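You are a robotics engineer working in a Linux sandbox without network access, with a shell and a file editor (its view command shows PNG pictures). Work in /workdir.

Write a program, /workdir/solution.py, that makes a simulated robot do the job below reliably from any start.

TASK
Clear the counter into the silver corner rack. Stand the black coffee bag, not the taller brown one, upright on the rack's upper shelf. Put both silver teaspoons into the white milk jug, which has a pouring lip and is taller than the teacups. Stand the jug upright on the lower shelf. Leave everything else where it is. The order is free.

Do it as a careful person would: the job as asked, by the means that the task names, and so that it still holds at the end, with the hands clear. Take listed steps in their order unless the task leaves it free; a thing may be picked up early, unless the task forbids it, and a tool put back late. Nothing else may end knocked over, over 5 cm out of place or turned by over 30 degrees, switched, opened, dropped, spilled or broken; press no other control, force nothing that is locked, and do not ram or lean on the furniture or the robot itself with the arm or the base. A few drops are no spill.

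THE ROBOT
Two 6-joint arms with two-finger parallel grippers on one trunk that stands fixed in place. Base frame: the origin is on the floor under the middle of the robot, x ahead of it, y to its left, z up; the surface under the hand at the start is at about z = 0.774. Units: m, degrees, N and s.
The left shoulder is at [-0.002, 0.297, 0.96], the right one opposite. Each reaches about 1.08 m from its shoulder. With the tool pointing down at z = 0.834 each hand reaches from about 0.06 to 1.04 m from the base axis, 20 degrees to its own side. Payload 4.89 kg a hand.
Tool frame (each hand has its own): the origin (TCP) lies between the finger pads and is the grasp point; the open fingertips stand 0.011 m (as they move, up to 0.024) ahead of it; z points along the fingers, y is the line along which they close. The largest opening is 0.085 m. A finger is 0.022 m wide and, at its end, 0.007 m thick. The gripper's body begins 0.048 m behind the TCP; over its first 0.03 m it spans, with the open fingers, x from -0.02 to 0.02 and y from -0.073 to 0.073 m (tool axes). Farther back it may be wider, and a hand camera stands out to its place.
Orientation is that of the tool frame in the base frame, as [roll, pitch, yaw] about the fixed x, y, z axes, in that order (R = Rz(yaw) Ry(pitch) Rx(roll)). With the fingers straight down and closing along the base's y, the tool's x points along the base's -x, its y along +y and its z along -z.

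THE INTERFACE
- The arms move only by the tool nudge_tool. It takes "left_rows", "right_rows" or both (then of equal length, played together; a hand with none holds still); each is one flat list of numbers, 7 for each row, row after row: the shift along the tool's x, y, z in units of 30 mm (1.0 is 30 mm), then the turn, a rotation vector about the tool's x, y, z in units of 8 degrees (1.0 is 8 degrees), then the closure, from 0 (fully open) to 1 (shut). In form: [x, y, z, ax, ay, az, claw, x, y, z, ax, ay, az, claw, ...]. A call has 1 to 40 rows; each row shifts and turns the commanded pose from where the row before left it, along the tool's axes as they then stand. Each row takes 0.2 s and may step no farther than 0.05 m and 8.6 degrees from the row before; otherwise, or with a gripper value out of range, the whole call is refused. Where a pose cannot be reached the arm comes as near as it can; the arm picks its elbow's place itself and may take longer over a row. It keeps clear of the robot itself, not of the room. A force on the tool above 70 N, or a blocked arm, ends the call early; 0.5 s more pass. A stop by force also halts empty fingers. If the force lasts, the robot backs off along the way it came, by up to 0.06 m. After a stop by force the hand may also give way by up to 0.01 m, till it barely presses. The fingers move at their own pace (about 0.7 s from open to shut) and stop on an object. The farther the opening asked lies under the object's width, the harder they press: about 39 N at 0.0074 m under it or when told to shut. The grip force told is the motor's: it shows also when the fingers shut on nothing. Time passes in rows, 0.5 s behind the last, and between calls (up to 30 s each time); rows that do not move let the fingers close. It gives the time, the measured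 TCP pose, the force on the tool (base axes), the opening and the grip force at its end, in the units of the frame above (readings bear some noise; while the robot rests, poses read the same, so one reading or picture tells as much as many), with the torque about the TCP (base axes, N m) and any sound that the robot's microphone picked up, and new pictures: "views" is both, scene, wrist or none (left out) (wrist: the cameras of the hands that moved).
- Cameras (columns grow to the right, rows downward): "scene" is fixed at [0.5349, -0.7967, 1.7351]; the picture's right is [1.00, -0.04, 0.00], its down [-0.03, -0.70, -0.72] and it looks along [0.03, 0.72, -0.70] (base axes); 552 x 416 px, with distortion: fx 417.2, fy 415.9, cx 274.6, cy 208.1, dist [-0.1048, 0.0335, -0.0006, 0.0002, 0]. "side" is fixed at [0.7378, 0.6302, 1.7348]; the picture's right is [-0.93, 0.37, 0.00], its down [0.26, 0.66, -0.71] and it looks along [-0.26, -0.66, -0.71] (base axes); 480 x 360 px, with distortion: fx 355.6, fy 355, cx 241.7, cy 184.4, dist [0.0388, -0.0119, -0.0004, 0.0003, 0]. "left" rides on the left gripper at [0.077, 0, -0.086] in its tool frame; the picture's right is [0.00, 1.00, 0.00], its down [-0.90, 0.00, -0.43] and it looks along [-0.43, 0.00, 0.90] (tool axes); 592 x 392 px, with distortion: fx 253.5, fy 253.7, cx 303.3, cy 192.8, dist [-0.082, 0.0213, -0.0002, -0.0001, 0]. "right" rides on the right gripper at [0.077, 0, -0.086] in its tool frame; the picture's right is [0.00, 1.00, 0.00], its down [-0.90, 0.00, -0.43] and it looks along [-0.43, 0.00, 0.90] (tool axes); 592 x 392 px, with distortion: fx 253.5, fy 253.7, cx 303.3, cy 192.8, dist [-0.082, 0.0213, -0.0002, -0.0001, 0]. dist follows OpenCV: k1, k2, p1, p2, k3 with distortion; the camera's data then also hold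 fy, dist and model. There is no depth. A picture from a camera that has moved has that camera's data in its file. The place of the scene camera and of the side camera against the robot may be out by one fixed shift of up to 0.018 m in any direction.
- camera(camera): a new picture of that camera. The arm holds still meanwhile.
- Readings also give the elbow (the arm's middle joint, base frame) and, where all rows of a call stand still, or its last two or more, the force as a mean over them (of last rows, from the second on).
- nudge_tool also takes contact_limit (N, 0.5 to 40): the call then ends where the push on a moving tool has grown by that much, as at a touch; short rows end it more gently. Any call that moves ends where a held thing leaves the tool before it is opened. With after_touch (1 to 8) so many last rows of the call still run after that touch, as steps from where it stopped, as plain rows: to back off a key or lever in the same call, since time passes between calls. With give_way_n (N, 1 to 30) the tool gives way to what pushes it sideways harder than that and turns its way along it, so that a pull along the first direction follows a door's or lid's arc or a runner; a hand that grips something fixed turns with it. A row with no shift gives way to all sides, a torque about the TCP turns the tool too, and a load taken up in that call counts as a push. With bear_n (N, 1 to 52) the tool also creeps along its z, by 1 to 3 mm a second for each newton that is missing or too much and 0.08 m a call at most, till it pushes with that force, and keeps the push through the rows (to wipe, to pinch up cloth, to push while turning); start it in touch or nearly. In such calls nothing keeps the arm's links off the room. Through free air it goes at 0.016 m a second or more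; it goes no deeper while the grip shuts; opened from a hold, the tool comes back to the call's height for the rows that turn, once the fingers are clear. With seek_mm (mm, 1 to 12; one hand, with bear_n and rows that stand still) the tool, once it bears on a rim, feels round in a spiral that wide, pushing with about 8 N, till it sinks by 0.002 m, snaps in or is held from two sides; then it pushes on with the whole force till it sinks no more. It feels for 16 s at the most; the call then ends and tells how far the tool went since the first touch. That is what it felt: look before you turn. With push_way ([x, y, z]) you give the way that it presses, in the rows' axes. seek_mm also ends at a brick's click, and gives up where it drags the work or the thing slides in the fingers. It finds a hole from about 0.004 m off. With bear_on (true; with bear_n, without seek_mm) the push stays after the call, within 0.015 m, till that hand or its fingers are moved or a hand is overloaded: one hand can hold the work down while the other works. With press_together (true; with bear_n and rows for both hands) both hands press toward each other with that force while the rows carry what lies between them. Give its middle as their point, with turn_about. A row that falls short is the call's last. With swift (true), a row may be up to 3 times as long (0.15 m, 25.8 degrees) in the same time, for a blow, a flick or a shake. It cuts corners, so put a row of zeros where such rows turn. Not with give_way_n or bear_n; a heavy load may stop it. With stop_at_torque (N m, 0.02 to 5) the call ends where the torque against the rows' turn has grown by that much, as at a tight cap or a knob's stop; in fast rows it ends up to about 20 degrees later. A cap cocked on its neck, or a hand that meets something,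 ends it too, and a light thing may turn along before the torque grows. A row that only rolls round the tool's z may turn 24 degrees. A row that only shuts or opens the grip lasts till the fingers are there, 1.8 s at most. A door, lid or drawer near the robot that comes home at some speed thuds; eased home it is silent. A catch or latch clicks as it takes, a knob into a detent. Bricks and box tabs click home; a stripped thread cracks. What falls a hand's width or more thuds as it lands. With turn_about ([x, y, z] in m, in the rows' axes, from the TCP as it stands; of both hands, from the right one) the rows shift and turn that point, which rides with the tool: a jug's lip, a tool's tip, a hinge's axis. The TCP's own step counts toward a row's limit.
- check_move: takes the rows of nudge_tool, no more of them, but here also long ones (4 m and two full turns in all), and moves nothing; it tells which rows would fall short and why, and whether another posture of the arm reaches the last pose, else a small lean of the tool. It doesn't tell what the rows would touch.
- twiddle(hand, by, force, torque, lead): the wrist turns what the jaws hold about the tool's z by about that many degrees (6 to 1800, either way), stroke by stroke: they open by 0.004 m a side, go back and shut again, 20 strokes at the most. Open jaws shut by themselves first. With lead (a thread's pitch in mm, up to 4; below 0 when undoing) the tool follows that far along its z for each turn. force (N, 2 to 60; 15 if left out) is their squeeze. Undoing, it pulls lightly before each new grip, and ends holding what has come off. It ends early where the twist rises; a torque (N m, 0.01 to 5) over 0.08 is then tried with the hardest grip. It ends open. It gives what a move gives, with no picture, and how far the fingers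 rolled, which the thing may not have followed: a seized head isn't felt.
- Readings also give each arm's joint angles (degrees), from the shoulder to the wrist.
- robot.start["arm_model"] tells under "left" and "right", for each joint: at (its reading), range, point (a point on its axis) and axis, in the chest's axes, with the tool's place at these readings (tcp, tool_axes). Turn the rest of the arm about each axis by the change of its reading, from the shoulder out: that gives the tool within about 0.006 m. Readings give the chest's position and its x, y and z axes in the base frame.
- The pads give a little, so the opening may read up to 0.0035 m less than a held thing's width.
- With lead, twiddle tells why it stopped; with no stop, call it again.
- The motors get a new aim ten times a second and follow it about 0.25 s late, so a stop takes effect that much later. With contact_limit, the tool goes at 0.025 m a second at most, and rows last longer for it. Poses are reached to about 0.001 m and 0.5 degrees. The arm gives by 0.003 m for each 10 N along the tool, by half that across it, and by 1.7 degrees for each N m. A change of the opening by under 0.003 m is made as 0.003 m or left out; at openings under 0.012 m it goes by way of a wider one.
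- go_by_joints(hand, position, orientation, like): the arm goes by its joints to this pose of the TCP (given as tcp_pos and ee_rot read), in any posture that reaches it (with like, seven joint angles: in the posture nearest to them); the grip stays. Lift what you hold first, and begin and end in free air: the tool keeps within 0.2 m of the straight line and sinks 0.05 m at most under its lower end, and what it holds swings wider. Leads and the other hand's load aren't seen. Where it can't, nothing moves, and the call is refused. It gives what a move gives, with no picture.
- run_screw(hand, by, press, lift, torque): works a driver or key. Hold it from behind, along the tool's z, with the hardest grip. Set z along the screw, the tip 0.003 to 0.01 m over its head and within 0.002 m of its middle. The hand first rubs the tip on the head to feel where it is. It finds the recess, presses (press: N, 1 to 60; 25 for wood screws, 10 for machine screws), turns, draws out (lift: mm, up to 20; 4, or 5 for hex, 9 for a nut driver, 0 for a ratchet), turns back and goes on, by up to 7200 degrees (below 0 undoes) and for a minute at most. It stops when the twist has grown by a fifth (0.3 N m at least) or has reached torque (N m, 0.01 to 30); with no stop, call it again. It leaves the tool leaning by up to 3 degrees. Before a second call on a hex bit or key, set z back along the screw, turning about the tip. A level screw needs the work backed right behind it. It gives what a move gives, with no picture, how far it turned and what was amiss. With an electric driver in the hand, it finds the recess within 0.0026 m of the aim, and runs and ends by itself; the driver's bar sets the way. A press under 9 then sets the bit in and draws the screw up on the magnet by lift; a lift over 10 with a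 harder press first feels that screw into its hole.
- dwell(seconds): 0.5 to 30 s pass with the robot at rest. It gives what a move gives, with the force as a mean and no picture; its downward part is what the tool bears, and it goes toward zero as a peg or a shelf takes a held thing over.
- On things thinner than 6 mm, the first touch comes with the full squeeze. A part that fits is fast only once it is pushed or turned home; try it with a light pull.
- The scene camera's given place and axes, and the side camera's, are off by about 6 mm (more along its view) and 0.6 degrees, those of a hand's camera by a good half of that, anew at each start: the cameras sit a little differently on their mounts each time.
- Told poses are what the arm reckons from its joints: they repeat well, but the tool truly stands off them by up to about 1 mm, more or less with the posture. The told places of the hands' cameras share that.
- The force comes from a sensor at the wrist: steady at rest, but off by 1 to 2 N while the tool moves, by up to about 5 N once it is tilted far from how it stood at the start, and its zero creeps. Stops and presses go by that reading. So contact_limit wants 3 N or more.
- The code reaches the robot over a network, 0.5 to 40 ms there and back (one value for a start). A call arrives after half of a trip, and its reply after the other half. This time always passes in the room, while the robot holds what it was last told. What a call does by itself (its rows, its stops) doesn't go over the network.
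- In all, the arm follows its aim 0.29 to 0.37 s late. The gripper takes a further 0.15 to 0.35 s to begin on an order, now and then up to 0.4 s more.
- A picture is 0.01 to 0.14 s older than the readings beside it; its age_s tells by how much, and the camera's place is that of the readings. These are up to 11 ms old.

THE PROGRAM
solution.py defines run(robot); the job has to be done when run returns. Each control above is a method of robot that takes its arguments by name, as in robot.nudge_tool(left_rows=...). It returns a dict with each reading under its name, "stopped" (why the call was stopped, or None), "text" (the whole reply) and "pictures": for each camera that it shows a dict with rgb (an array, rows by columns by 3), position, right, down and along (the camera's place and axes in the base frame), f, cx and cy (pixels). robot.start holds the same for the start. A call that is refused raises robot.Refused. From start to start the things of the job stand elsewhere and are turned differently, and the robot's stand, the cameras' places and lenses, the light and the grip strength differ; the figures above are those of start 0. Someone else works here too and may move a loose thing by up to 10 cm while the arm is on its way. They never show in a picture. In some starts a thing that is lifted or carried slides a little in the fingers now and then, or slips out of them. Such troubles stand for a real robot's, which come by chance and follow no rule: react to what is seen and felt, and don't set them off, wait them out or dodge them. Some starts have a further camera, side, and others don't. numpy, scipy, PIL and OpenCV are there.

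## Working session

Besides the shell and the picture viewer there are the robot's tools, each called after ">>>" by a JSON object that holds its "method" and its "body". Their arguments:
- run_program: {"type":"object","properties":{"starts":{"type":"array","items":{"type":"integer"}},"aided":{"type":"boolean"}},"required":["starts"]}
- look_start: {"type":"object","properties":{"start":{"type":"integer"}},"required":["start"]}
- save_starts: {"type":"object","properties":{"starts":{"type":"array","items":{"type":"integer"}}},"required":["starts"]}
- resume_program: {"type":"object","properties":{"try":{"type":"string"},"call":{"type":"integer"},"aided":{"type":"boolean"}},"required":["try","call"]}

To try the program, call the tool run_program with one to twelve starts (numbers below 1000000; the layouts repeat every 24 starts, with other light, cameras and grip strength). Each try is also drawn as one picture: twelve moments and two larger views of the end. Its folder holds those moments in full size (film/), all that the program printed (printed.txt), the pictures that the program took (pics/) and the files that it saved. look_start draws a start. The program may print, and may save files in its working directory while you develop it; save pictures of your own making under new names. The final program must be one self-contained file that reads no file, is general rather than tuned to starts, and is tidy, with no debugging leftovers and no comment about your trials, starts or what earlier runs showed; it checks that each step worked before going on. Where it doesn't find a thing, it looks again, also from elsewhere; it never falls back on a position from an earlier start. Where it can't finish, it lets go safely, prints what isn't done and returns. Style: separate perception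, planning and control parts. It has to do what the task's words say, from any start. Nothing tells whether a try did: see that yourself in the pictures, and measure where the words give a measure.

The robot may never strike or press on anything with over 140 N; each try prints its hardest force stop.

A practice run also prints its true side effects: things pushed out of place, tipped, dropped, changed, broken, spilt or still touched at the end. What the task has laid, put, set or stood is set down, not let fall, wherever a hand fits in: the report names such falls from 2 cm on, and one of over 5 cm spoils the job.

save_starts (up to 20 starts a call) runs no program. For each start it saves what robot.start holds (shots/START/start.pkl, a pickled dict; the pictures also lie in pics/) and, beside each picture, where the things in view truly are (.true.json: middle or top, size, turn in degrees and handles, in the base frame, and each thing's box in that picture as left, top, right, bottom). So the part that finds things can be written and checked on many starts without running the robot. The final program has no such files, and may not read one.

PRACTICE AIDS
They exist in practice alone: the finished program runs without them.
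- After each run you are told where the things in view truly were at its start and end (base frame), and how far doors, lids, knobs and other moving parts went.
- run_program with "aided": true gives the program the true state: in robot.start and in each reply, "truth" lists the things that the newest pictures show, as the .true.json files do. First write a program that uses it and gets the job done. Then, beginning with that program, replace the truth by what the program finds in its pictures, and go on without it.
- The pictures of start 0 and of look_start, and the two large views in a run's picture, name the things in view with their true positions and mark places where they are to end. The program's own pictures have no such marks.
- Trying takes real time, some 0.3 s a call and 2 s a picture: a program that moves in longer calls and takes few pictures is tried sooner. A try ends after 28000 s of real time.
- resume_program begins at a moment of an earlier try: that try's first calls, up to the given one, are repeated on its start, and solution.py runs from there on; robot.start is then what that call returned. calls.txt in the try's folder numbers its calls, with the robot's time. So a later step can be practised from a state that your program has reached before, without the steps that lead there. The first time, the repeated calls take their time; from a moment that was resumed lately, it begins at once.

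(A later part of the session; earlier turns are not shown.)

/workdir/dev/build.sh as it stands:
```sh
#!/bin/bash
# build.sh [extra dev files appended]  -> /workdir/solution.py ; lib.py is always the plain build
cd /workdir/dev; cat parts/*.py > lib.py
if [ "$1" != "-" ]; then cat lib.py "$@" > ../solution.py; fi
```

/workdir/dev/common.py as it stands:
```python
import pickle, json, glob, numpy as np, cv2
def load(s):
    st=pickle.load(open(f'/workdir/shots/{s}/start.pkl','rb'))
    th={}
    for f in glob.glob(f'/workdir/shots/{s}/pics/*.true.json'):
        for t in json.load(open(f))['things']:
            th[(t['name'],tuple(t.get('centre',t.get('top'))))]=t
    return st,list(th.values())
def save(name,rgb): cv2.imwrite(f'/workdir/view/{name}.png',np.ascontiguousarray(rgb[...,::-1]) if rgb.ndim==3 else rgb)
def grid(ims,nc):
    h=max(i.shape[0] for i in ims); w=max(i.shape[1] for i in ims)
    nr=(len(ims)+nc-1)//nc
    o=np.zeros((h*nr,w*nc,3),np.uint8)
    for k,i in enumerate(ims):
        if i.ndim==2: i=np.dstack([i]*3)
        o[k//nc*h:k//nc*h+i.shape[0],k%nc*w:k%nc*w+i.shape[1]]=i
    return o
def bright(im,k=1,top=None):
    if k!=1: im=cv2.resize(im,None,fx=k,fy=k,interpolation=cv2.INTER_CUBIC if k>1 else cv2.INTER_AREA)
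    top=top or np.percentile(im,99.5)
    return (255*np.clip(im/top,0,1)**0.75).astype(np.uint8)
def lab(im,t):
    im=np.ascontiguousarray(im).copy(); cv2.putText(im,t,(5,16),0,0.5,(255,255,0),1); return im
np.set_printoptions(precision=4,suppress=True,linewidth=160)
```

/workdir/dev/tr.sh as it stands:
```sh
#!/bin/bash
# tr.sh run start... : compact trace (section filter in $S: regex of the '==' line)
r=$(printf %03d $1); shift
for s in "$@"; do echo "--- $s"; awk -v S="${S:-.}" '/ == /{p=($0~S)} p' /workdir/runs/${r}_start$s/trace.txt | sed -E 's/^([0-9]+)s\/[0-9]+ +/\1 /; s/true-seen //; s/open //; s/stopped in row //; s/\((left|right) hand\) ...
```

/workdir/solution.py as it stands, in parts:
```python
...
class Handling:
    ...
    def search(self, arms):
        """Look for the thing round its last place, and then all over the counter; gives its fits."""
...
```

```bash
cd /workdir/dev; ./tr.sh 39 154 | sed -n '/^26[0-9] /,/^36[0-9] /p' | head -30 | cut -c1-160; ./tr.sh 38 130 | grep -B3 -A4 "fell short" | cut -c1-160; sed -n '128,136p' ../runs/039_start154/calls.txt; ls ../runs/039_start154; sed -n '/^def _wrap/,$p' tracing.py | cut -c1-260
```

```text
198 #33 spoon 0.40/1.0 moved 4 [5 -2 -1] yaw 2
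201 stop 11 touch[-0.6, -0.3, 0.4] 0.0176
203 delivery (([0.41 , 0.44 , 0.777]), -90, 1)
212 TROUBLE the right arm fell short in 
212 delivery (([0.41 , 0.44 , 0.777]), -90, 1)
215 #35 held 0.45/1.2 [-1 0 -0 -1 2 -0] [1 0 -1.] yaw -0 tilt 1/2
224 stop 18 touch[0.3, -0.3, 0.3] 0.0067
224 down dz -1.0 0.0067
128 290.3 s nudge_tool
129 293.0 s nudge_tool
130 293.9 s nudge_tool
131 297.4 s nudge_tool
132 297.4 s camera
133 297.4 s camera
134 298.6 s nudge_tool
135 301.7 s nudge_tool
136 305.5 s nudge_tool
calls.txt
film
film.png
log.pkl
pics
printed.txt
solution.py
trace.txt
def _wrap(owner,name,after):
    f=owner[name] if isinstance(owner,dict) else owner.__dict__[name]
    def g(*a,**k):
        _S['stack'].append(name)
        try: r=f(*a,**k)
        finally: _S['stack'].pop()
        try: after(r,*a)
        except Exception: _say('trace error',traceback.format_exc())
        return r
    if isinstance(owner,dict): owner[name]=g
    else: setattr(owner,name,g)
def _shot(r,eyes,arm):
    _LOG.append(dict(tag='/'.join(_S['stack']),what=_S.get('what'),cam=arm.hand,pic=r.picture,truth=_S['truth'],arms={h:(a.pose,a.joints,a.opening) for h,a in eyes.arms.items()},
        expect=_S['h'].thing.pose if 'h' in _S else None,things=[(t.shape.name,t.pose) for t in _S['h'].place.scene.things] if 'h' in _S else None))
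_wrap(Eyes,'shoot',_shot)
_G=globals()
for _n,_sh in(('track_bag',BAG),('track_jug',JUG),('track_spoon',SPOON)):
    _wrap(_G,_n,lambda f,v,p,_n=_n,_sh=_sh:_say(f'   #{len(_LOG)-1} {_n} {f.match:.2f}/{f.seen:.1f} moved {gap(p,f.pose)[0]*1e3:.0f}',_versus(_sh,f.pose)))
for _n,_sh in(('find_bags',BAG),('find_jugs',JUG),('find_spoons',SPOON)):
    _wrap(_G,_n,lambda F,*a,_n=_n,_sh=_sh:_say(f'   #{len(_LOG)-1} {_n}',[f'{f.match:.2f}/{f.seen:.1f} {f.pose[:3,3]} {bearing(f.pose[:3,0]):.0f}' for f in F]))
_wrap(_G,'find_handle',lambda f,*a:_say(f'   #{len(_LOG)-1} handle {f.match:.2f}/{f.seen:.1f}',_versus(SPOON,f.pose)))
_wrap(_G,'fit_held',lambda f,v,sh,tool,hold,*a:_say(f'   #{len(_LOG)-1} held {f.match:.2f}/{f.seen:.1f}',np.round(untwist(inv(tool)@f.pose@hold)*([1000]*3+[1]*3)),_versus(sh,f.pose)))
_wrap(_G,'plan_transfer',lambda t,*a:_say('  plan',t.hand,round(t.cost,1),'' if t.grip is None else a[1].poses[t.grip][:3,2].round(2)))
_wrap(_G,'plan_push',lambda p,sp,g,src,goal:_say('  push',p.hand,round(p.cost,1),p.hand and (src.poses[0,:2,3],round(bearing(src.poses[0,:3,0])),p.result[:2,3],round(bearing(p.result[:3,0])))))
_wrap(_G,'plan_delivery',lambda d,*a:_say('  delivery',d and (d[0].poses[0][:3,3],round(bearing(d[0].poses[0][:3,0])),len(d[1]))))
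_wrap(_G,'find_rack',lambda r,v:_say('  find_rack',len(v),r is not None and (r[:3,3],round(bearing(r[:3,0])-90,1))))
_wrap(_G,'find_wall',lambda w,v,rack:_say('rack',rack[:3,3],round(bearing(rack[:3,0]),1),'wall',round((inv(rack)@w)[0,3],3)))
_wrap(BagHandling,'secure',lambda r,h:_say(f'     grip {h.arm.squeeze} {h.arm.opening*1e3:.0f} Fz',h.arm.reading[h.arm.hand+'_ft_force'][2]))
_wrap(_G,'stirred',lambda r,*a:_say(f'   #{len(_LOG)-1} stirred {r:.2f}'))
_wrap(Workplace,'post',lambda a,*_:a or _say('  NO POST'))
for _c,_n in[(Workplace,'explore'),(Workplace,'survey')]+[(c,n) for c in(Handling,BagHandling,JugHandling,SpoonHandling) for n in('take','relocate','look_ahead','inspect','confirm_jug','shut') if n in c.__dict__]: _wrap(_c,_n,lambda *a:None)
for _c in(Handling,SpoonHandling): _wrap(_c,'set_down',lambda r,h,pose,way:_say(f'   down dz {(h.arm.pose-pose@h.hold)[2,3]*1e3:.1f} open {h.arm.opening}'))
_hrun=Handling.run
def _run_h(h):
    _S['h']=h; _S['what']=h.thing.shape.name; _say('==',h.thing.shape.name); return _hrun(h)
Handling.run=_run_h
_tinit=Trouble.__init__
def _ti(s,*a): _say('  TROUBLE',str(a[0])[:100],'in','/'.join(_S['stack'])); _tinit(s,*a)
Trouble.__init__=_ti
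_run=run
def run(robot):
    try: _run(_Robot(robot)); _say('end')
    except Exception: print(traceback.format_exc()); _say(traceback.format_exc())
    finally:
        for e in _LOG: e['pic']=dict(e['pic'],rgb=cv2.imencode('.png',np.asarray(e['pic']['rgb']))[1])
        pickle.dump(_LOG,open('log.pkl','wb'))
```

```bash
cd /workdir/dev; ./build.sh; cat > lint.py <<'EOF'
import ast,re,collections,builtins
src=open('/workdir/solution.py').read(); t=ast.parse(src)
loads=collections.Counter(n.id for n in ast.walk(t) if isinstance(n,ast.Name) and isinstance(n.ctx,ast.Load))
attrs=collections.Counter(n.attr for n in ast.walk(t) if isinstance(n,ast.Attribute) and isinstance(n.ctx,ast.Load))
defined=set(dir(builtins))
for n in ast.walk(t):
    if isinstance(n,(ast.FunctionDef,ast.ClassDef)):
        defined.add(n.name)
        if not loads[n.name] and not attrs[n.name] and not n.name.startswith('__'): print('unused def',n.name)
    if isinstance(n,ast.Name) and isinstance(n.ctx,ast.Store):
        defined.add(n.id)
        if not loads[n.id] and not attrs[n.id] and n.id!='_': print('unused name',n.id,n.lineno)
    if isinstance(n,ast.Attribute) and isinstance(n.ctx,ast.Store) and not attrs[n.attr]: print('unused attr',n.attr)
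    if isinstance(n,ast.alias):
        a=n.asname or n.name; defined.add(a)
        if not loads[a]: print('unused import',a)
    if isinstance(n,ast.arg): defined.add(n.arg)
    if isinstance(n,ast.ExceptHandler) and n.name: defined.add(n.name)
    if isinstance(n,ast.FunctionDef):
        l={m.id for m in ast.walk(n) if isinstance(m,ast.Name) and isinstance(m.ctx,ast.Load)}
        for m in ast.walk(n):
            nm=m.id if isinstance(m,ast.Name) and isinstance(m.ctx,ast.Store) else m.arg if isinstance(m,ast.arg) else None
            if nm and nm not in l and nm not in('_','self'): print('unused local',n.name,nm)
print('undefined',[k for k in loads if k not in defined]); print('longest',max(map(len,src.split('\n'))),len(src.split('\n')))
print([l for l in src.split('\n') if re.search(r'(?i)\b(trial|layout|truth|debug|earlier run|start \d|todo)\b|open\(',l)])
EOF
python lint.py; sed -n 1,40p ../solution.py; grep -n "^# [A-Z]" ../solution.py | cut -c1-170
```

```text
unused local surface_under x
unused local surface_under y
undefined []
longest 135 2480
[]
"""Clear the counter into the corner rack.

The black coffee bag is stood on the upper shelf, both teaspoons go into the
milk jug, and the jug is stood on the lower shelf.

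Parts: geometry, shapes, perception, planning, control, and the job itself.
Lengths are in metres and angles in degrees; a pose is a 4 x 4 matrix.
"""
import contextlib
import copy
import itertools
import math
from dataclasses import dataclass, field, replace
from functools import cached_property

import cv2
import numpy as np
from scipy import ndimage
from scipy.optimize import least_squares
from scipy.spatial import ConvexHull, KDTree
from scipy.spatial.transform import Rotation

# =============================================================================
# Geometry
# =============================================================================

HANDS = ("left", "right")
UP = np.array([0.0, 0.0, 1.0])
inv = np.linalg.inv
norm = np.linalg.norm


def make_pose(axes, position):
    pose = np.eye(4)
    pose[:3, :3], pose[:3, 3] = axes, position
    return pose


def shift(x=0.0, y=0.0, z=0.0):
    return make_pose(np.eye(3), (x, y, z))
24:# Geometry
137:# Shapes
254:# The rack's frame has its origin on the counter under the middle of the shelves, with the
260:# The middles of the flowers that are punched into each shelf.
285:# A bag's printed front faces +y; its sealed top edge runs along x, above the front.
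295:# The robot's geometry
341:# Which of an arm's balls cover what.
413:# Perception: pictures and outlines
612:# Perception: the hand cameras' mounts and the rack
615:# Straight stretches of the open gripper's outline as its own camera sees it (one half, tool frame).
720:# Perception: the things of the job
1005:# Perception: the room
1138:# Planning: free space, paths and viewpoints
1373:# Planning: grips, places and transfers
1614:# Places (x, y) low on one half of the bag, and the headings, for pushes that turn it without tipping it.
1676:# Control
1680:# The longest shift and turn of one row.
1786:# The job: moving about and looking
1789:# Places (x, y, z) and attitudes (yaw, lean) from which the right hand looks over the counter; the left mirrors them.
1886:# The job: one thing from the counter to its goal
```

>>> {"method": "run_program", "body": {"starts": [158,159,160,164,145,152,165,167,162,163]}}

```text
start 158: the program ran to its end; ended at 611 s after 263 calls; force stops 0; side effects: none; picture: runs/040_start158/film.png
truly, at the start (base frame, m): coffee bag middle [0.816, -0.322, 0.885], turned -176.0 degrees; corner rack upper shelf top [0.851, -0.08, 1.033], turned -91.0 degrees; teaspoon middle [0.285, 0.045, 0.776], turned -136.0 degrees; milk jug middle [0.59, 0.049, 0.819], turned -15.0 degrees; teaspoon middle [0.429, 0.326, 0.776], turned 60.0 degrees; corner rack lower shelf top [0.851, -0.08, 0.783], turned -91.0 degrees
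truly, at the end (base frame, m): coffee bag middle [0.864, -0.091, 1.147]; corner rack upper shelf top [0.851, -0.08, 1.033], turned -91.0 degrees; teaspoon middle [0.827, -0.104, 0.859], turned -150.0 degrees; milk jug middle [0.831, -0.113, 0.833], turned 14.0 degrees; teaspoon middle [0.799, -0.115, 0.856], turned -28.0 degrees; corner rack lower shelf top [0.851, -0.08, 0.783], turned -91.0 degrees
truly, parts that move: kitchen scale tare button slides from 0 (shut) to 2 (open) mm: -0 at the start, -0 to -0 on the way, -0 at the end
Done: the black coffee bag on the upper shelf.
teaspoon: the fingers did not get it by its edges
teaspoon: it is not where it was expected
Done: the first teaspoon in the jug.
teaspoon: it is not where it was expected
teaspoon: it does not go in
teaspoon: it does not go in
Done: the second teaspoon in the jug.
Done: the jug on the lower shelf.

start 159: the program ran to its end; ended at 424 s after 183 calls; force stops 0; side effects: none; picture: runs/040_start159/film.png
truly, at the start (base frame, m): coffee bag middle [0.842, -0.362, 0.896], turned 165.0 degrees; corner rack upper shelf top [0.9, -0.077, 1.044], turned -93.0 degrees; teaspoon middle [0.348, -0.256, 0.787], turned 75.0 degrees; milk jug middle [0.616, -0.059, 0.83], turned 2.0 degrees; teaspoon middle [0.469, 0.192, 0.787], turned 165.0 degrees; corner rack lower shelf top [0.9, -0.077, 0.794], turned -93.0 degrees
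truly, at the end (base frame, m): coffee bag middle [0.913, -0.091, 1.158]; corner rack upper shelf top [0.9, -0.077, 1.044], turned -93.0 degrees; teaspoon middle [0.88, -0.114, 0.869], turned 177.0 degrees; milk jug middle [0.879, -0.113, 0.844], turned -3.0 degrees; teaspoon middle [0.862, -0.13, 0.868], turned 127.0 degrees; corner rack lower shelf top [0.9, -0.077, 0.794], turned -93.0 degrees
truly, parts that move: kitchen scale tare button slides from 0 (shut) to 2 (open) mm: -0 at the start, -0 to -0 on the way, -0 at the end
Done: the black coffee bag on the upper shelf.
Done: the first teaspoon in the jug.
Done: the second teaspoon in the jug.
Done: the jug on the lower shelf.

start 160: the program ran to its end; ended at 375 s after 150 calls; force stops 0; side effects: none; picture: runs/040_start160/film.png
truly, at the start (base frame, m): coffee bag middle [0.916, -0.259, 0.891], turned 36.0 degrees; corner rack upper shelf top [0.859, -0.007, 1.038], turned -91.0 degrees; teaspoon middle [0.291, -0.273, 0.782], turned -170.0 degrees; milk jug middle [0.518, 0.174, 0.825], turned 5.0 degrees; teaspoon middle [0.413, 0.312, 0.782], turned 71.0 degrees; corner rack lower shelf top [0.859, -0.007, 0.788], turned -91.0 degrees
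truly, at the end (base frame, m): coffee bag middle [0.838, 0.002, 1.152]; corner rack upper shelf top [0.859, -0.007, 1.038], turned -91.0 degrees; teaspoon middle [0.822, -0.054, 0.861], turned 94.0 degrees; milk jug middle [0.838, -0.039, 0.838], turned 11.0 degrees; teaspoon middle [0.817, -0.058, 0.862], turned 76.0 degrees; corner rack lower shelf top [0.859, -0.007, 0.788], turned -91.0 degrees
truly, parts that move: kitchen scale tare button slides from 0 (shut) to 2 (open) mm: -0 at the start, -0 to -0 on the way, -0 at the end
Done: the black coffee bag on the upper shelf.
Done: the first teaspoon in the jug.
Done: the second teaspoon in the jug.
Done: the jug on the lower shelf.

start 164: the program ran to its end; ended at 551 s after 221 calls; force stops 0; side effects: none; picture: runs/040_start164/film.png
truly, at the start (base frame, m): coffee bag middle [0.832, -0.69, 0.899], turned 114.0 degrees; corner rack upper shelf top [1.044, -0.474, 1.046], turned -141.0 degrees; teaspoon middle [0.849, -0.089, 0.79], turned -26.0 degrees; milk jug middle [0.831, -0.232, 0.833], turned -64.0 degrees; teaspoon middle [0.994, 0.257, 0.79], turned -169.0 degrees; corner rack lower shelf top [1.044, -0.474, 0.796], turned -141.0 degrees
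truly, at the end (base frame, m): coffee bag middle [1.058, -0.49, 1.16]; corner rack upper shelf top [1.044, -0.474, 1.046], turned -141.0 degrees; teaspoon middle [0.849, -0.089, 0.79], turned -26.0 degrees; milk jug middle [0.831, -0.232, 0.833], turned -64.0 degrees; teaspoon middle [0.865, -0.208, 0.79], turned 121.0 degrees; corner rack lower shelf top [1.044, -0.474, 0.796], turned -141.0 degrees
truly, parts that move: kitchen scale tare button slides from 0 (shut) to 2 (open) mm: -0 at the start, -0 to -0 on the way, -0 at the end
black coffee bag: it has slid in the fingers
Done: the black coffee bag on the upper shelf.
teaspoon: it is not where it was expected
teaspoon: the fingers did not get it by its edges
teaspoon: it has slid in the fingers
teaspoon: it is not where it was expected
teaspoon: it has slid in the fingers
teaspoon: it has turned over in the fingers
teaspoon: there is no way to its place
teaspoon: there is no way to its place
teaspoon: there is no way to its place
teaspoon: there is no way to its place
teaspoon: there is no way to its place
teaspoon: there is no way to its place
teaspoon: there is no way to its place
Not done: the first teaspoon in the jug (there is no way to its place).
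teaspoon: neither hand can get at it
teaspoon: neither hand can get at it
teaspoon: neither hand can get at it
teaspoon: neither hand can get at it
teaspoon: neither hand can get at it
teaspoon: neither hand can get at it
teaspoon: neither hand can get at it
Not done: the second teaspoon in the jug (neither hand can get at it).
Not done: the jug on the lower shelf (it took too many tries).

start 145: the program ran to its end; ended at 1345 s after 594 calls; force stops 0; side effects: coffee bag black tipped; coffee bag black was dropped, not set down; coffee bag was let fall 8 cm into its place; picture: runs/040_start145/film.png
truly, at the start (base frame, m): coffee bag middle [0.941, -0.308, 0.887], turned -92.0 degrees; corner rack upper shelf top [0.86, -0.014, 1.034], turned -92.0 degrees; teaspoon middle [0.357, 0.114, 0.778], turned -117.0 degrees; milk jug middle [0.589, 0.114, 0.821], turned -49.0 degrees; teaspoon middle [0.475, 0.428, 0.778], turned 65.0 degrees; corner rack lower shelf top [0.86, -0.014, 0.784], turned -92.0 degrees
truly, at the end (base frame, m): coffee bag middle [0.901, -0.021, 1.146]; corner rack upper shelf top [0.86, -0.014, 1.034], turned -92.0 degrees; teaspoon middle [0.813, -0.041, 0.858], turned 44.0 degrees; milk jug middle [0.836, -0.044, 0.834], turned -47.0 degrees; teaspoon middle [0.817, -0.038, 0.857], turned 48.0 degrees; corner rack lower shelf top [0.86, -0.014, 0.784], turned -92.0 degrees
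truly, parts that move: kitchen scale tare button slides from 0 (shut) to 2 (open) mm: -0 at the start, -0 to -0 on the way, -0 at the end
black coffee bag: neither hand can get at it
black coffee bag: stopped in row 33 (right hand): the held thing left the tool; the commanded pose is now the measured one
black coffee bag: it is not where it was expected
black coffee bag: neither hand can get at it
black coffee bag: it is not where it was expected
black coffee bag: it is not where it was expected
black coffee bag: it is not where it was expected
black coffee bag: it is not where it was expected
black coffee bag: it is not where it was expected
black coffee bag: neither hand can get at it
black coffee bag: it is not where it was expected
Not done: the black coffee bag on the upper shelf (it is not where it was expected).
teaspoon: it is not where it was expected
Done: the first teaspoon in the jug.
teaspoon: the fingers did not get it by its edges
Done: the second teaspoon in the jug.
Done: the jug on the lower shelf.

start 152: the program ran to its end; ended at 500 s after 207 calls; force stops 0; side effects: none; picture: runs/040_start152/film.png
truly, at the start (base frame, m): coffee bag middle [1.014, -0.28, 0.88], turned 140.0 degrees; corner rack upper shelf top [0.949, -0.033, 1.027], turned -84.0 degrees; teaspoon middle [0.434, -0.216, 0.771], turned -9.0 degrees; milk jug middle [0.645, 0.027, 0.814], turned 81.0 degrees; teaspoon middle [0.392, 0.414, 0.771], turned 8.0 degrees; corner rack lower shelf top [0.949, -0.033, 0.777], turned -84.0 degrees
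truly, at the end (base frame, m): coffee bag middle [0.961, -0.096, 1.142]; corner rack upper shelf top [0.949, -0.033, 1.027], turned -84.0 degrees; teaspoon middle [0.913, -0.086, 0.849], turned 76.0 degrees; milk jug middle [0.918, -0.054, 0.827], turned 82.0 degrees; teaspoon middle [0.917, -0.093, 0.852], turned 89.0 degrees; corner rack lower shelf top [0.949, -0.033, 0.777], turned -84.0 degrees
truly, parts that move: kitchen scale tare button slides from 0 (shut) to 2 (open) mm: -0 at the start, -0 to -0 on the way, -0 at the end
Done: the black coffee bag on the upper shelf.
Done: the first teaspoon in the jug.
Done: the second teaspoon in the jug.
Done: the jug on the lower shelf.

start 165: the program ran to its end; ended at 503 s after 218 calls; force stops 0; side effects: none; picture: runs/040_start165/film.png
truly, at the start (base frame, m): coffee bag middle [0.872, -0.233, 0.897], turned -87.0 degrees; corner rack upper shelf top [0.867, 0.116, 1.045], turned -84.0 degrees; teaspoon middle [0.397, 0.009, 0.788], turned 175.0 degrees; milk jug middle [0.559, 0.086, 0.831], turned 133.0 degrees; teaspoon middle [0.348, 0.457, 0.788], turned 50.0 degrees; corner rack lower shelf top [0.867, 0.116, 0.795], turned -84.0 degrees
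truly, at the end (base frame, m): coffee bag middle [0.883, 0.111, 1.159]; corner rack upper shelf top [0.867, 0.116, 1.045], turned -84.0 degrees; teaspoon middle [0.844, 0.075, 0.866], turned 171.0 degrees; milk jug middle [0.836, 0.094, 0.845], turned 80.0 degrees; teaspoon middle [0.846, 0.068, 0.869], turned 163.0 degrees; corner rack lower shelf top [0.867, 0.116, 0.795], turned -84.0 degrees
truly, parts that move: kitchen scale tare button slides from 0 (shut) to 2 (open) mm: -0 at the start, -0 to -0 on the way, -0 at the end
Done: the black coffee bag on the upper shelf.
teaspoon: it is not where it was expected
teaspoon: it has slid in the fingers
teaspoon: it has slid in the fingers
Done: the first teaspoon in the jug.
Done: the second teaspoon in the jug.
Done: the jug on the lower shelf.

start 167: the program ran to its end; ended at 420 s after 176 calls; force stops 0; side effects: none; picture: runs/040_start167/film.png
truly, at the start (base frame, m): coffee bag middle [0.828, -0.394, 0.888], turned -104.0 degrees; corner rack upper shelf top [0.882, -0.092, 1.035], turned -93.0 degrees; teaspoon middle [0.417, 0.012, 0.779], turned -61.0 degrees; milk jug middle [0.597, -0.044, 0.822], turned 177.0 degrees; teaspoon middle [0.503, 0.192, 0.779], turned 77.0 degrees; corner rack lower shelf top [0.882, -0.092, 0.785], turned -93.0 degrees
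truly, at the end (base frame, m): coffee bag middle [0.897, -0.101, 1.149]; corner rack upper shelf top [0.882, -0.092, 1.035], turned -93.0 degrees; teaspoon middle [0.857, -0.118, 0.86], turned -136.0 degrees; milk jug middle [0.844, -0.108, 0.835], turned 87.0 degrees; teaspoon middle [0.841, -0.149, 0.86], turned 118.0 degrees; corner rack lower shelf top [0.882, -0.092, 0.785], turned -93.0 degrees
truly, parts that move: kitchen scale tare button slides from 0 (shut) to 2 (open) mm: -0 at the start, -0 to -0 on the way, -0 at the end
Done: the black coffee bag on the upper shelf.
Done: the first teaspoon in the jug.
Done: the second teaspoon in the jug.
Done: the jug on the lower shelf.

start 162: the program ran to its end; ended at 556 s after 237 calls; force stops 0; side effects: none; picture: runs/040_start162/film.png
truly, at the start (base frame, m): coffee bag middle [0.906, -0.371, 0.889], turned 12.0 degrees; corner rack upper shelf top [0.874, -0.085, 1.037], turned -92.0 degrees; teaspoon middle [0.284, -0.255, 0.78], turned 13.0 degrees; milk jug middle [0.592, 0.018, 0.823], turned -106.0 degrees; teaspoon middle [0.334, 0.197, 0.78], turned 29.0 degrees; corner rack lower shelf top [0.874, -0.085, 0.787], turned -92.0 degrees
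truly, at the end (base frame, m): coffee bag middle [0.841, -0.069, 1.15]; corner rack upper shelf top [0.874, -0.085, 1.037], turned -92.0 degrees; teaspoon middle [0.821, -0.113, 0.86], turned 29.0 degrees; milk jug middle [0.855, -0.097, 0.837], turned 23.0 degrees; teaspoon middle [0.825, -0.105, 0.857], turned 20.0 degrees; corner rack lower shelf top [0.874, -0.085, 0.787], turned -92.0 degrees
truly, parts that move: kitchen scale tare button slides from 0 (shut) to 2 (open) mm: -0 at the start, -0 to -0 on the way, -0 at the end
black coffee bag: it has slid in the fingers
Done: the black coffee bag on the upper shelf.
Done: the first teaspoon in the jug.
teaspoon: stopped in row 8 (right hand): the held thing left the tool; the commanded pose is now the measured one
Done: the second teaspoon in the jug.
Done: the jug on the lower shelf.

start 163: the program ran to its end; ended at 417 s after 177 calls; force stops 0; side effects: none; picture: runs/040_start163/film.png
truly, at the start (base frame, m): coffee bag middle [0.952, -0.128, 0.883], turned 3.0 degrees; corner rack upper shelf top [0.882, 0.092, 1.03], turned -85.0 degrees; teaspoon middle [0.396, -0.207, 0.774], turned 12.0 degrees; milk jug middle [0.594, 0.111, 0.817], turned 72.0 degrees; teaspoon middle [0.365, 0.169, 0.774], turned -167.0 degrees; corner rack lower shelf top [0.882, 0.092, 0.78], turned -85.0 degrees
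truly, at the end (base frame, m): coffee bag middle [0.865, 0.105, 1.144]; corner rack upper shelf top [0.882, 0.092, 1.03], turned -85.0 degrees; teaspoon middle [0.828, 0.049, 0.853], turned 2.0 degrees; milk jug middle [0.865, 0.051, 0.83], turned 3.0 degrees; teaspoon middle [0.833, 0.05, 0.852], turned -1.0 degrees; corner rack lower shelf top [0.882, 0.092, 0.78], turned -85.0 degrees
truly, parts that move: kitchen scale tare button slides from 0 (shut) to 2 (open) mm: -0 at the start, -0 to -0 on the way, -0 at the end
Done: the black coffee bag on the upper shelf.
Done: the first teaspoon in the jug.
Done: the second teaspoon in the jug.
Done: the jug on the lower shelf.
```

```bash
cd /workdir/dev; ./build.sh tracing.py; cat ps.py; sed -n '40,110p' ../runs/040_start145/calls.txt | awk '{printf "%s@%s%s ", $1,$2,substr($4,1,1)}'; ls ../runs/040_start145/pics | grep png | head -60 | tr '\n' ' '
```

```text
"""ps.py run glob [-k] : sheet from a run's pics folder; env CROP=x0,y0,x1,y1 K= C= G=gamma I=indices"""
import sys,os
from common import *
n,s=sys.argv[1].split('_'); F=sorted(glob.glob(f'/workdir/runs/{int(n):03d}_start{s}/pics/*{sys.argv[2]}.png')); E=os.environ
if 'I' in E: F=[F[int(i)] for i in E['I'].split(',')]
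ims=[]
for f in F:
    im=cv2.imread(f)[...,::-1]
    if 'CROP' in E: x0,y0,x1,y1=map(int,E['CROP'].split(',')); im=im[y0:y1,x0:x1]
    ims.append(lab(bright(np.ascontiguousarray(im),float(E.get('K',1)),float(E['TOP']) if 'TOP' in E else None),os.path.basename(f)[:-4]))
save('sheet',grid(ims,int(E.get('C',3))))
40@117.2n 41@120.0n 42@120.0c 43@127.2n 44@129.5n 45@129.5c 46@131.4n 47@131.4c 48@148.6n 49@149.4n 50@155.4n 51@156.3n 52@156.3c 53@158.6n 54@164.2n 55@164.2c 56@172.9n 57@178.3n 58@183.2n 59@183.2c 60@190.4n 61@191.3n 62@193.3n 63@193.3c 64@196.8n 65@196.8c 66@205.6n 67@211.4n 68@212.3n 69@212.3c 70@213.6n 71@218.6n 72@218.6c 73@220.9n 74@220.9c 75@223.2n 76@223.2c 77@225.3n 78@225.3c 79@227.2n 80@228.2d 81@235.3n 82@238.8n 83@239.8d 84@246.7n 85@247.7d 86@249.4n 87@250.4d 88@252.0n 89@253.0d 90@254.6n 91@255.6d 92@257.3n 93@258.3d 94@259.7n 95@260.7d 96@262.3n 97@263.3d 98@265.4n 99@266.2n 100@266.2c 101@268.5n 102@268.5c 103@271.2n 104@275.5n 105@275.5c 106@279.4n 107@279.4c 108@281.7n 109@281.7c 110@288.8n 000_left.png 000_right.png 000_scene.png 000_side.png 001_left.png 002_right.png 007_left.png 009_left.png 012_left.png 014_left.png 017_left.png 020_right.png 023_right.png 025_right.png 027_right.png 030_right.png 034_right.png 036_right.png 039_right.png 043_left.png 047_left.png 053_left.png 057_right.png 059_left.png 065_left.png 069_left.png 075_left.png 080_right.png 082_left.png 087_left.png 091_left.png 093_left.png 095_left.png 097_left.png 122_left.png 124_left.png 127_left.png 130_right.png 132_right.png 137_left.png 139_left.png 141_left.png 143_left.png 145_left.png 148_right.png 151_right.png 153_right.png 155_right.png 157_right.png 161_left.png 163_right.png 165_right.png 168_right.png 173_left.png 176_left.png 178_left.png 180_left.png 182_left.png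 186_right.png 189_right.png 
```

View /workdir/runs/040_start145/film.png

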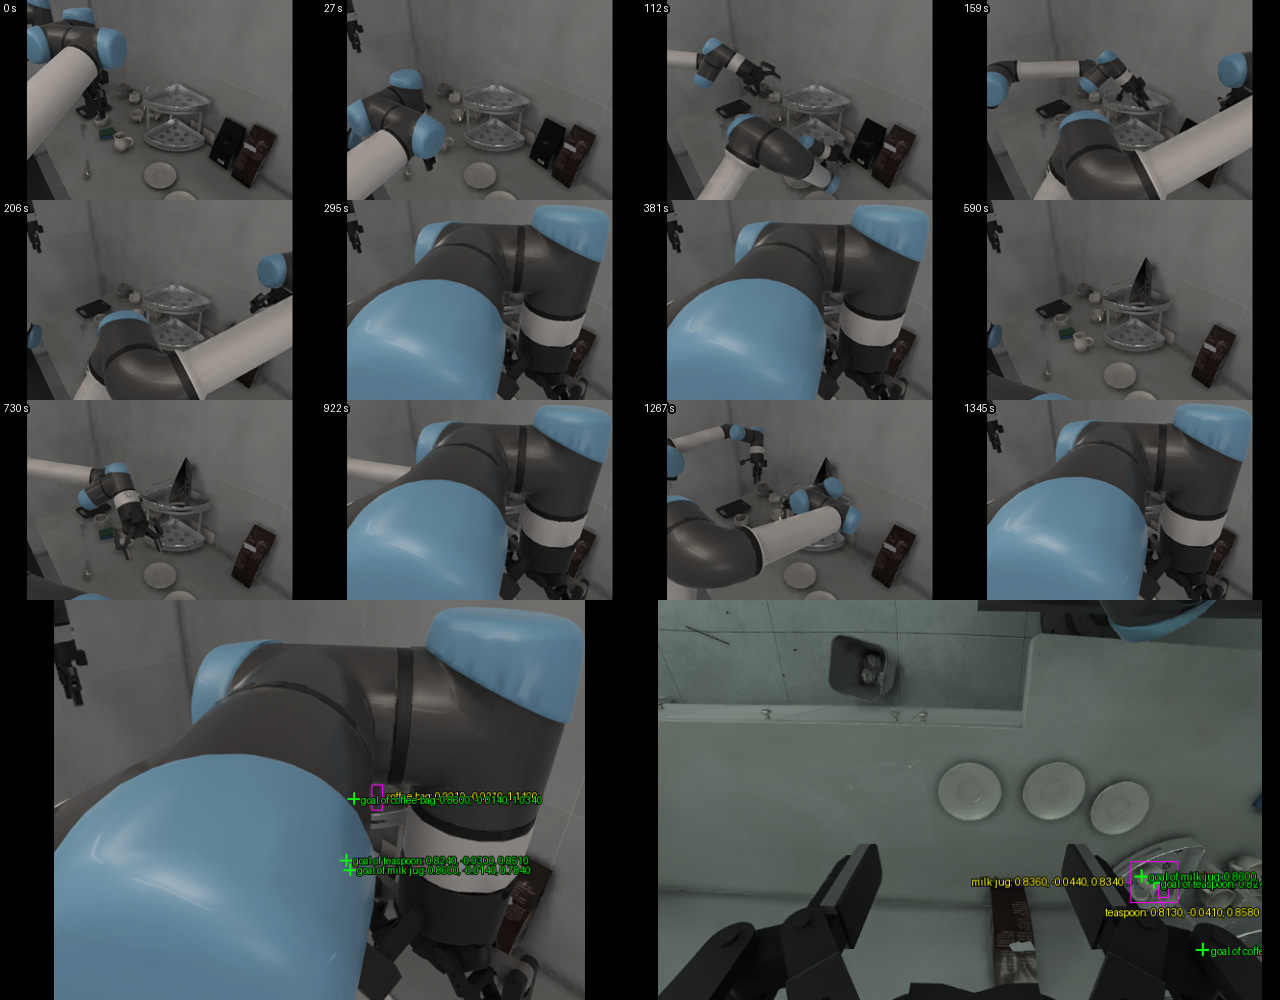

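>>> {"method": "run_program", "body": {"starts": [145,164,162,165,158], "aided": true}}

```text
start 145: the program ran to its end; ended at 672 s after 280 calls; force stops 0; side effects: none; picture: runs/041_start145/film.png
truly, at the start (base frame, m): coffee bag middle [0.941, -0.308, 0.887], turned -92.0 degrees; corner rack upper shelf top [0.86, -0.014, 1.034], turned -92.0 degrees; teaspoon middle [0.357, 0.114, 0.778], turned -117.0 degrees; milk jug middle [0.589, 0.114, 0.821], turned -49.0 degrees; teaspoon middle [0.475, 0.428, 0.778], turned 65.0 degrees; corner rack lower shelf top [0.86, -0.014, 0.784], turned -92.0 degrees
truly, at the end (base frame, m): coffee bag middle [0.871, -0.027, 1.148]; corner rack upper shelf top [0.86, -0.014, 1.034], turned -92.0 degrees; teaspoon middle [0.815, -0.045, 0.858], turned 64.0 degrees; milk jug middle [0.833, -0.044, 0.834], turned -49.0 degrees; teaspoon middle [0.812, -0.039, 0.857], turned 47.0 degrees; corner rack lower shelf top [0.86, -0.014, 0.784], turned -92.0 degrees
truly, parts that move: kitchen scale tare button slides from 0 (shut) to 2 (open) mm: -0 at the start, -0 to -0 on the way, -0 at the end
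black coffee bag: neither hand can get at it
Done: the black coffee bag on the upper shelf.
teaspoon: stopped in row 9 (left hand): the held thing left the tool; the commanded pose is now the measured one
Done: the first teaspoon in the jug.
teaspoon: the fingers did not get it by its edges
teaspoon: stopped in row 40 (left hand): the held thing left the tool; the commanded pose is now the measured one
teaspoon: it has slid in the fingers
Done: the second teaspoon in the jug.
Done: the jug on the lower shelf.

start 164: the program ran to its end; ended at 438 s after 183 calls; force stops 0; side effects: none; picture: runs/041_start164/film.png
truly, at the start (base frame, m): coffee bag middle [0.832, -0.69, 0.899], turned 114.0 degrees; corner rack upper shelf top [1.044, -0.474, 1.046], turned -141.0 degrees; teaspoon middle [0.849, -0.089, 0.79], turned -26.0 degrees; milk jug middle [0.831, -0.232, 0.833], turned -64.0 degrees; teaspoon middle [0.994, 0.257, 0.79], turned -169.0 degrees; corner rack lower shelf top [1.044, -0.474, 0.796], turned -141.0 degrees
truly, at the end (base frame, m): coffee bag middle [1.041, -0.499, 1.16]; corner rack upper shelf top [1.044, -0.474, 1.046], turned -141.0 degrees; teaspoon middle [1.002, -0.466, 0.87], turned -179.0 degrees; milk jug middle [1.004, -0.479, 0.846], turned -41.0 degrees; teaspoon middle [1.006, -0.466, 0.871], turned 180.0 degrees; corner rack lower shelf top [1.044, -0.474, 0.796], turned -141.0 degrees
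truly, parts that move: kitchen scale tare button slides from 0 (shut) to 2 (open) mm: -0 at the start, -0 to -0 on the way, -0 at the end
Done: the black coffee bag on the upper shelf.
Done: the first teaspoon in the jug.
Done: the second teaspoon in the jug.
Done: the jug on the lower shelf.

start 162: the program ran to its end; ended at 526 s after 230 calls; force stops 0; side effects: none; picture: runs/041_start162/film.png
truly, at the start (base frame, m): coffee bag middle [0.906, -0.371, 0.889], turned 12.0 degrees; corner rack upper shelf top [0.874, -0.085, 1.037], turned -92.0 degrees; teaspoon middle [0.284, -0.255, 0.78], turned 13.0 degrees; milk jug middle [0.592, 0.018, 0.823], turned -106.0 degrees; teaspoon middle [0.334, 0.197, 0.78], turned 29.0 degrees; corner rack lower shelf top [0.874, -0.085, 0.787], turned -92.0 degrees
truly, at the end (base frame, m): coffee bag middle [0.826, -0.066, 1.15]; corner rack upper shelf top [0.864, -0.076, 1.037], turned -83.0 degrees; teaspoon middle [0.81, -0.108, 0.859], turned 36.0 degrees; milk jug middle [0.842, -0.089, 0.837], turned 32.0 degrees; teaspoon middle [0.817, -0.107, 0.858], turned 39.0 degrees; corner rack lower shelf top [0.864, -0.076, 0.787], turned -83.0 degrees
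truly, parts that move: kitchen scale tare button slides from 0 (shut) to 2 (open) mm: -0 at the start, -0 to -0 on the way, -0 at the end
black coffee bag: it has slid in the fingers
Done: the black coffee bag on the upper shelf.
teaspoon: stopped in row 26 (left hand): the held thing left the tool; the commanded pose is now the measured one
Done: the first teaspoon in the jug.
Done: the second teaspoon in the jug.
Done: the jug on the lower shelf.

start 165: the program ran to its end; ended at 633 s after 270 calls; force stops 0; side effects: none; picture: runs/041_start165/film.png
truly, at the start (base frame, m): coffee bag middle [0.872, -0.233, 0.897], turned -87.0 degrees; corner rack upper shelf top [0.867, 0.116, 1.045], turned -84.0 degrees; teaspoon middle [0.397, 0.009, 0.788], turned 175.0 degrees; milk jug middle [0.559, 0.086, 0.831], turned 133.0 degrees; teaspoon middle [0.348, 0.457, 0.788], turned 50.0 degrees; corner rack lower shelf top [0.867, 0.116, 0.795], turned -84.0 degrees
truly, at the end (base frame, m): coffee bag middle [0.881, 0.111, 1.159]; corner rack upper shelf top [0.867, 0.116, 1.045], turned -84.0 degrees; teaspoon middle [0.849, 0.077, 0.868], turned -143.0 degrees; milk jug middle [0.836, 0.095, 0.845], turned 82.0 degrees; teaspoon middle [0.839, 0.091, 0.869], turned -87.0 degrees; corner rack lower shelf top [0.867, 0.116, 0.795], turned -84.0 degrees
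truly, parts that move: kitchen scale tare button slides from 0 (shut) to 2 (open) mm: -0 at the start, -0 to -0 on the way, -0 at the end
Done: the black coffee bag on the upper shelf.
teaspoon: it is not where it was expected
teaspoon: the fingers did not get it by its edges
teaspoon: the fingers did not get it by its edges
teaspoon: the fingers did not get it by its edges
Done: the first teaspoon in the jug.
teaspoon: stopped in row 11 (right hand): the held thing left the tool; the commanded pose is now the measured one
Done: the second teaspoon in the jug.
Done: the jug on the lower shelf.

start 158: the program ran to its end; ended at 523 s after 228 calls; force stops 0; side effects: none; picture: runs/041_start158/film.png
truly, at the start (base frame, m): coffee bag middle [0.816, -0.322, 0.885], turned -176.0 degrees; corner rack upper shelf top [0.851, -0.08, 1.033], turned -91.0 degrees; teaspoon middle [0.285, 0.045, 0.776], turned -136.0 degrees; milk jug middle [0.59, 0.049, 0.819], turned -15.0 degrees; teaspoon middle [0.429, 0.326, 0.776], turned 60.0 degrees; corner rack lower shelf top [0.851, -0.08, 0.783], turned -91.0 degrees
truly, at the end (base frame, m): coffee bag middle [0.865, -0.091, 1.147]; corner rack upper shelf top [0.851, -0.08, 1.033], turned -91.0 degrees; teaspoon middle [0.827, -0.105, 0.857], turned -155.0 degrees; milk jug middle [0.832, -0.112, 0.833], turned 13.0 degrees; teaspoon middle [0.813, -0.103, 0.853], turned -123.0 degrees; corner rack lower shelf top [0.851, -0.08, 0.783], turned -91.0 degrees
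truly, parts that move: kitchen scale tare button slides from 0 (shut) to 2 (open) mm: -0 at the start, -0 to -0 on the way, -0 at the end
Done: the black coffee bag on the upper shelf.
Done: the first teaspoon in the jug.
teaspoon: the fingers did not get it by its edges
teaspoon: the fingers did not get it by its edges
teaspoon: it is not where it was expected
Done: the second teaspoon in the jug.
Done: the jug on the lower shelf.
```

```bash
cd /workdir/dev; S=black ./tr.sh 41 145 162 164 | cut -c1-220; ls ../runs/040_start145/pics/*.png | grep -n -E "08[0-9]_|09[0-9]_|12[0-9]_"| sed 's/\.\..*pics//' | tr '\n' ' '; I=26,28,29,31,32,33 C=3 python ps.py 40_145 ""
```

```text
--- 145
38 == black coffee bag
38 plan None inf 
38 push None inf None
38 TROUBLE neither hand can get at it in 
81 #14 find_bags ['0.62/2.9 [0.941 -0.309 0.771] -91', '0.32/2.6 [1.026 -0.313 0.771] 88']
81 #14 bag 0.62/2.9 moved 0 [-1 -0 -0] yaw -0
81 #14 bag 0.34/2.6 moved 5 [-1 84 -0] yaw 180
81 plan None inf 
81 push right 6.4 (([0.941, -0.309]), -92, array([0.93 , -0.273]), -162)
102 #15 bag 0.61/1.0 moved 1 [-1 0 -0] yaw -0
108 #16 bag 0.59/1.0 moved 12 [11 3 -0] yaw 1
138 #19 find_bags ['0.50/2.8 [0.921 -0.272 0.771] -160', '0.31/1.1 [0.934 -0.452 0.771] 12']
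138 #19 bag 0.53/2.8 moved 0 [-2 16 -2] yaw 1 top 0.230
138 #19 bag 0.31/1.2 moved 6 [34 156 -2] yaw -172 top 0.230
138 plan right 2.5 [-0.85 -0.03 -0.53]
138 delivery (([0.858, -0.015, 1.035]), -137, 4)
152 #20 bag 0.62/0.8 moved 1 [-1 16 -2] yaw 1 top 0.230
160 #21 bag 0.62/0.8 moved 1 [-1 16 -2] yaw 0 top 0.230
162 #22 bag 0.65/0.7 moved 0 [-1 16 -2] yaw -0 top 0.230
164 #23 bag 0.65/0.6 moved 0 [-1 16 -2] yaw -1 top 0.230
166 #24 bag 0.60/0.5 moved 1 [-2 17 -3] yaw -1 top 0.230
169 grip 6.2 47 Fz 0.8
169 delivery (([0.858, -0.015, 1.035]), -137, 4)
182 grip 4.6 46 Fz -4.7
191 grip 4.3 46 Fz -2.4
191 #25 held 0.79/0.8 [4 -1 10 -2 3 -1] [-2 12 0.] yaw 8 tilt None/3 top 0.233
201 stop 19 touch[-2.2, -1.2, -0.3] 0.0462
202 grip 4.4 46 Fz -0.3
202 down dz -4.0 0.0462
207 #27 stirred 0.00
209 #28 bag 0.71/0.7 moved 7 [-2 11 -3] yaw -2 top 0.227
--- 162
39 == black coffee bag
39 plan right 1.7 [0.85 -0.03 -0.53]
39 delivery (([0.874, -0.087, 1.036]), 43, 4)
77 #12 bag 0.58/0.9 moved 1 [-1 2 -0] yaw -1
84 #13 bag 0.59/0.9 moved 1 [-1 2 -0] yaw -1
87 #14 bag 0.62/0.8 moved 2 [-1 2 -0] yaw -1
89 #15 bag 0.52/0.6 moved 13 [3 8 -1] yaw 0 top 0.229
91 #16 bag 0.53/0.5 moved 12 [3 7 -3] yaw -3 top 0.227
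95 grip 6.8 46 Fz 0.3
95 delivery (([0.874, -0.087, 1.036]), 43, 4)
107 grip 4.3 39 Fz -5.7
116 grip 3.4 39 Fz -5.1
116 #17 held 0.67/0.8 [10 2 12 -0 13 3] [2 14 0.] yaw -14 tilt None/13 top 0.240
116 TROUBLE it has slid in the fingers in look_ahead
117 grip 3.4 39 Fz -4.7
117 delivery (([0.856, -0.086, 1.036]), 43, 2)
120 grip 3.6 39 Fz -5.2
123 grip 3.8 39 Fz -6.3
123 #18 held 0.77/0.8 [9 2 14 -2 14 3] [-1 13 -0.] yaw -4 tilt None/2 top 0.233
132 stop 19 touch[-1.3, 0.4, -3.1] 0.0392
133 grip 2.9 39 Fz -3.3
133 down dz -1.7 0.0392
139 #20 stirred 0.38
145 #22 stirred 0.15
150 #24 stirred 0.21
155 #26 stirred 0.07
158 #27 bag 0.30/0.8 moved 18 [14 30 -2] yaw 2 top 0.228
--- 164
39 == black coffee bag
39 plan right 1.5 [-0.85 -0.03 -0.53]
39 delivery (([1.043, -0.472, 1.048]), 144, 4)
77 #12 bag 0.61/1.0 moved 7 [-1 -3 -1] yaw 7
84 #13 bag 0.54/0.7 moved 7 [-1 -3 -1] yaw 6
86 #14 bag 0.42/0.6 moved 5 [-1 -1 -1] yaw 3
88 #15 bag 0.47/0.5 moved 5 [-1 -1 -1] yaw 3
90 #16 bag 0.58/0.4 moved 8 [-9 13 -4] yaw 10 top 0.226
94 grip 6.3 47 Fz 0.7
94 delivery (([1.043, -0.472, 1.048]), 144, 4)
108 grip 4.8 46 Fz -5.5
116 grip 3.8 46 Fz -5.4
116 #17 held 0.56/0.7 [-9 1 -1 -0 -11 2] [-14 14 1.] yaw 9 tilt None/11 top 0.234
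126 stop 19 touch[3.6, -0.7, -2.8] 0.0465
127 grip 4.0 46 Fz -3.3
127 down dz -2.3 0.0465
132 #19 stirred 0.00
135 #20 bag 0.57/0.9 moved 3 [-15 18 -4] yaw 9 top 0.226
28:/080_right.png 29:/082_left.png 30:/087_left.png 31:/091_left.png 32:/093_left.png 33:/095_left.png 34:/097_left.png 35:/122_left.png 36:/124_left.png 37:/127_left.png 
```

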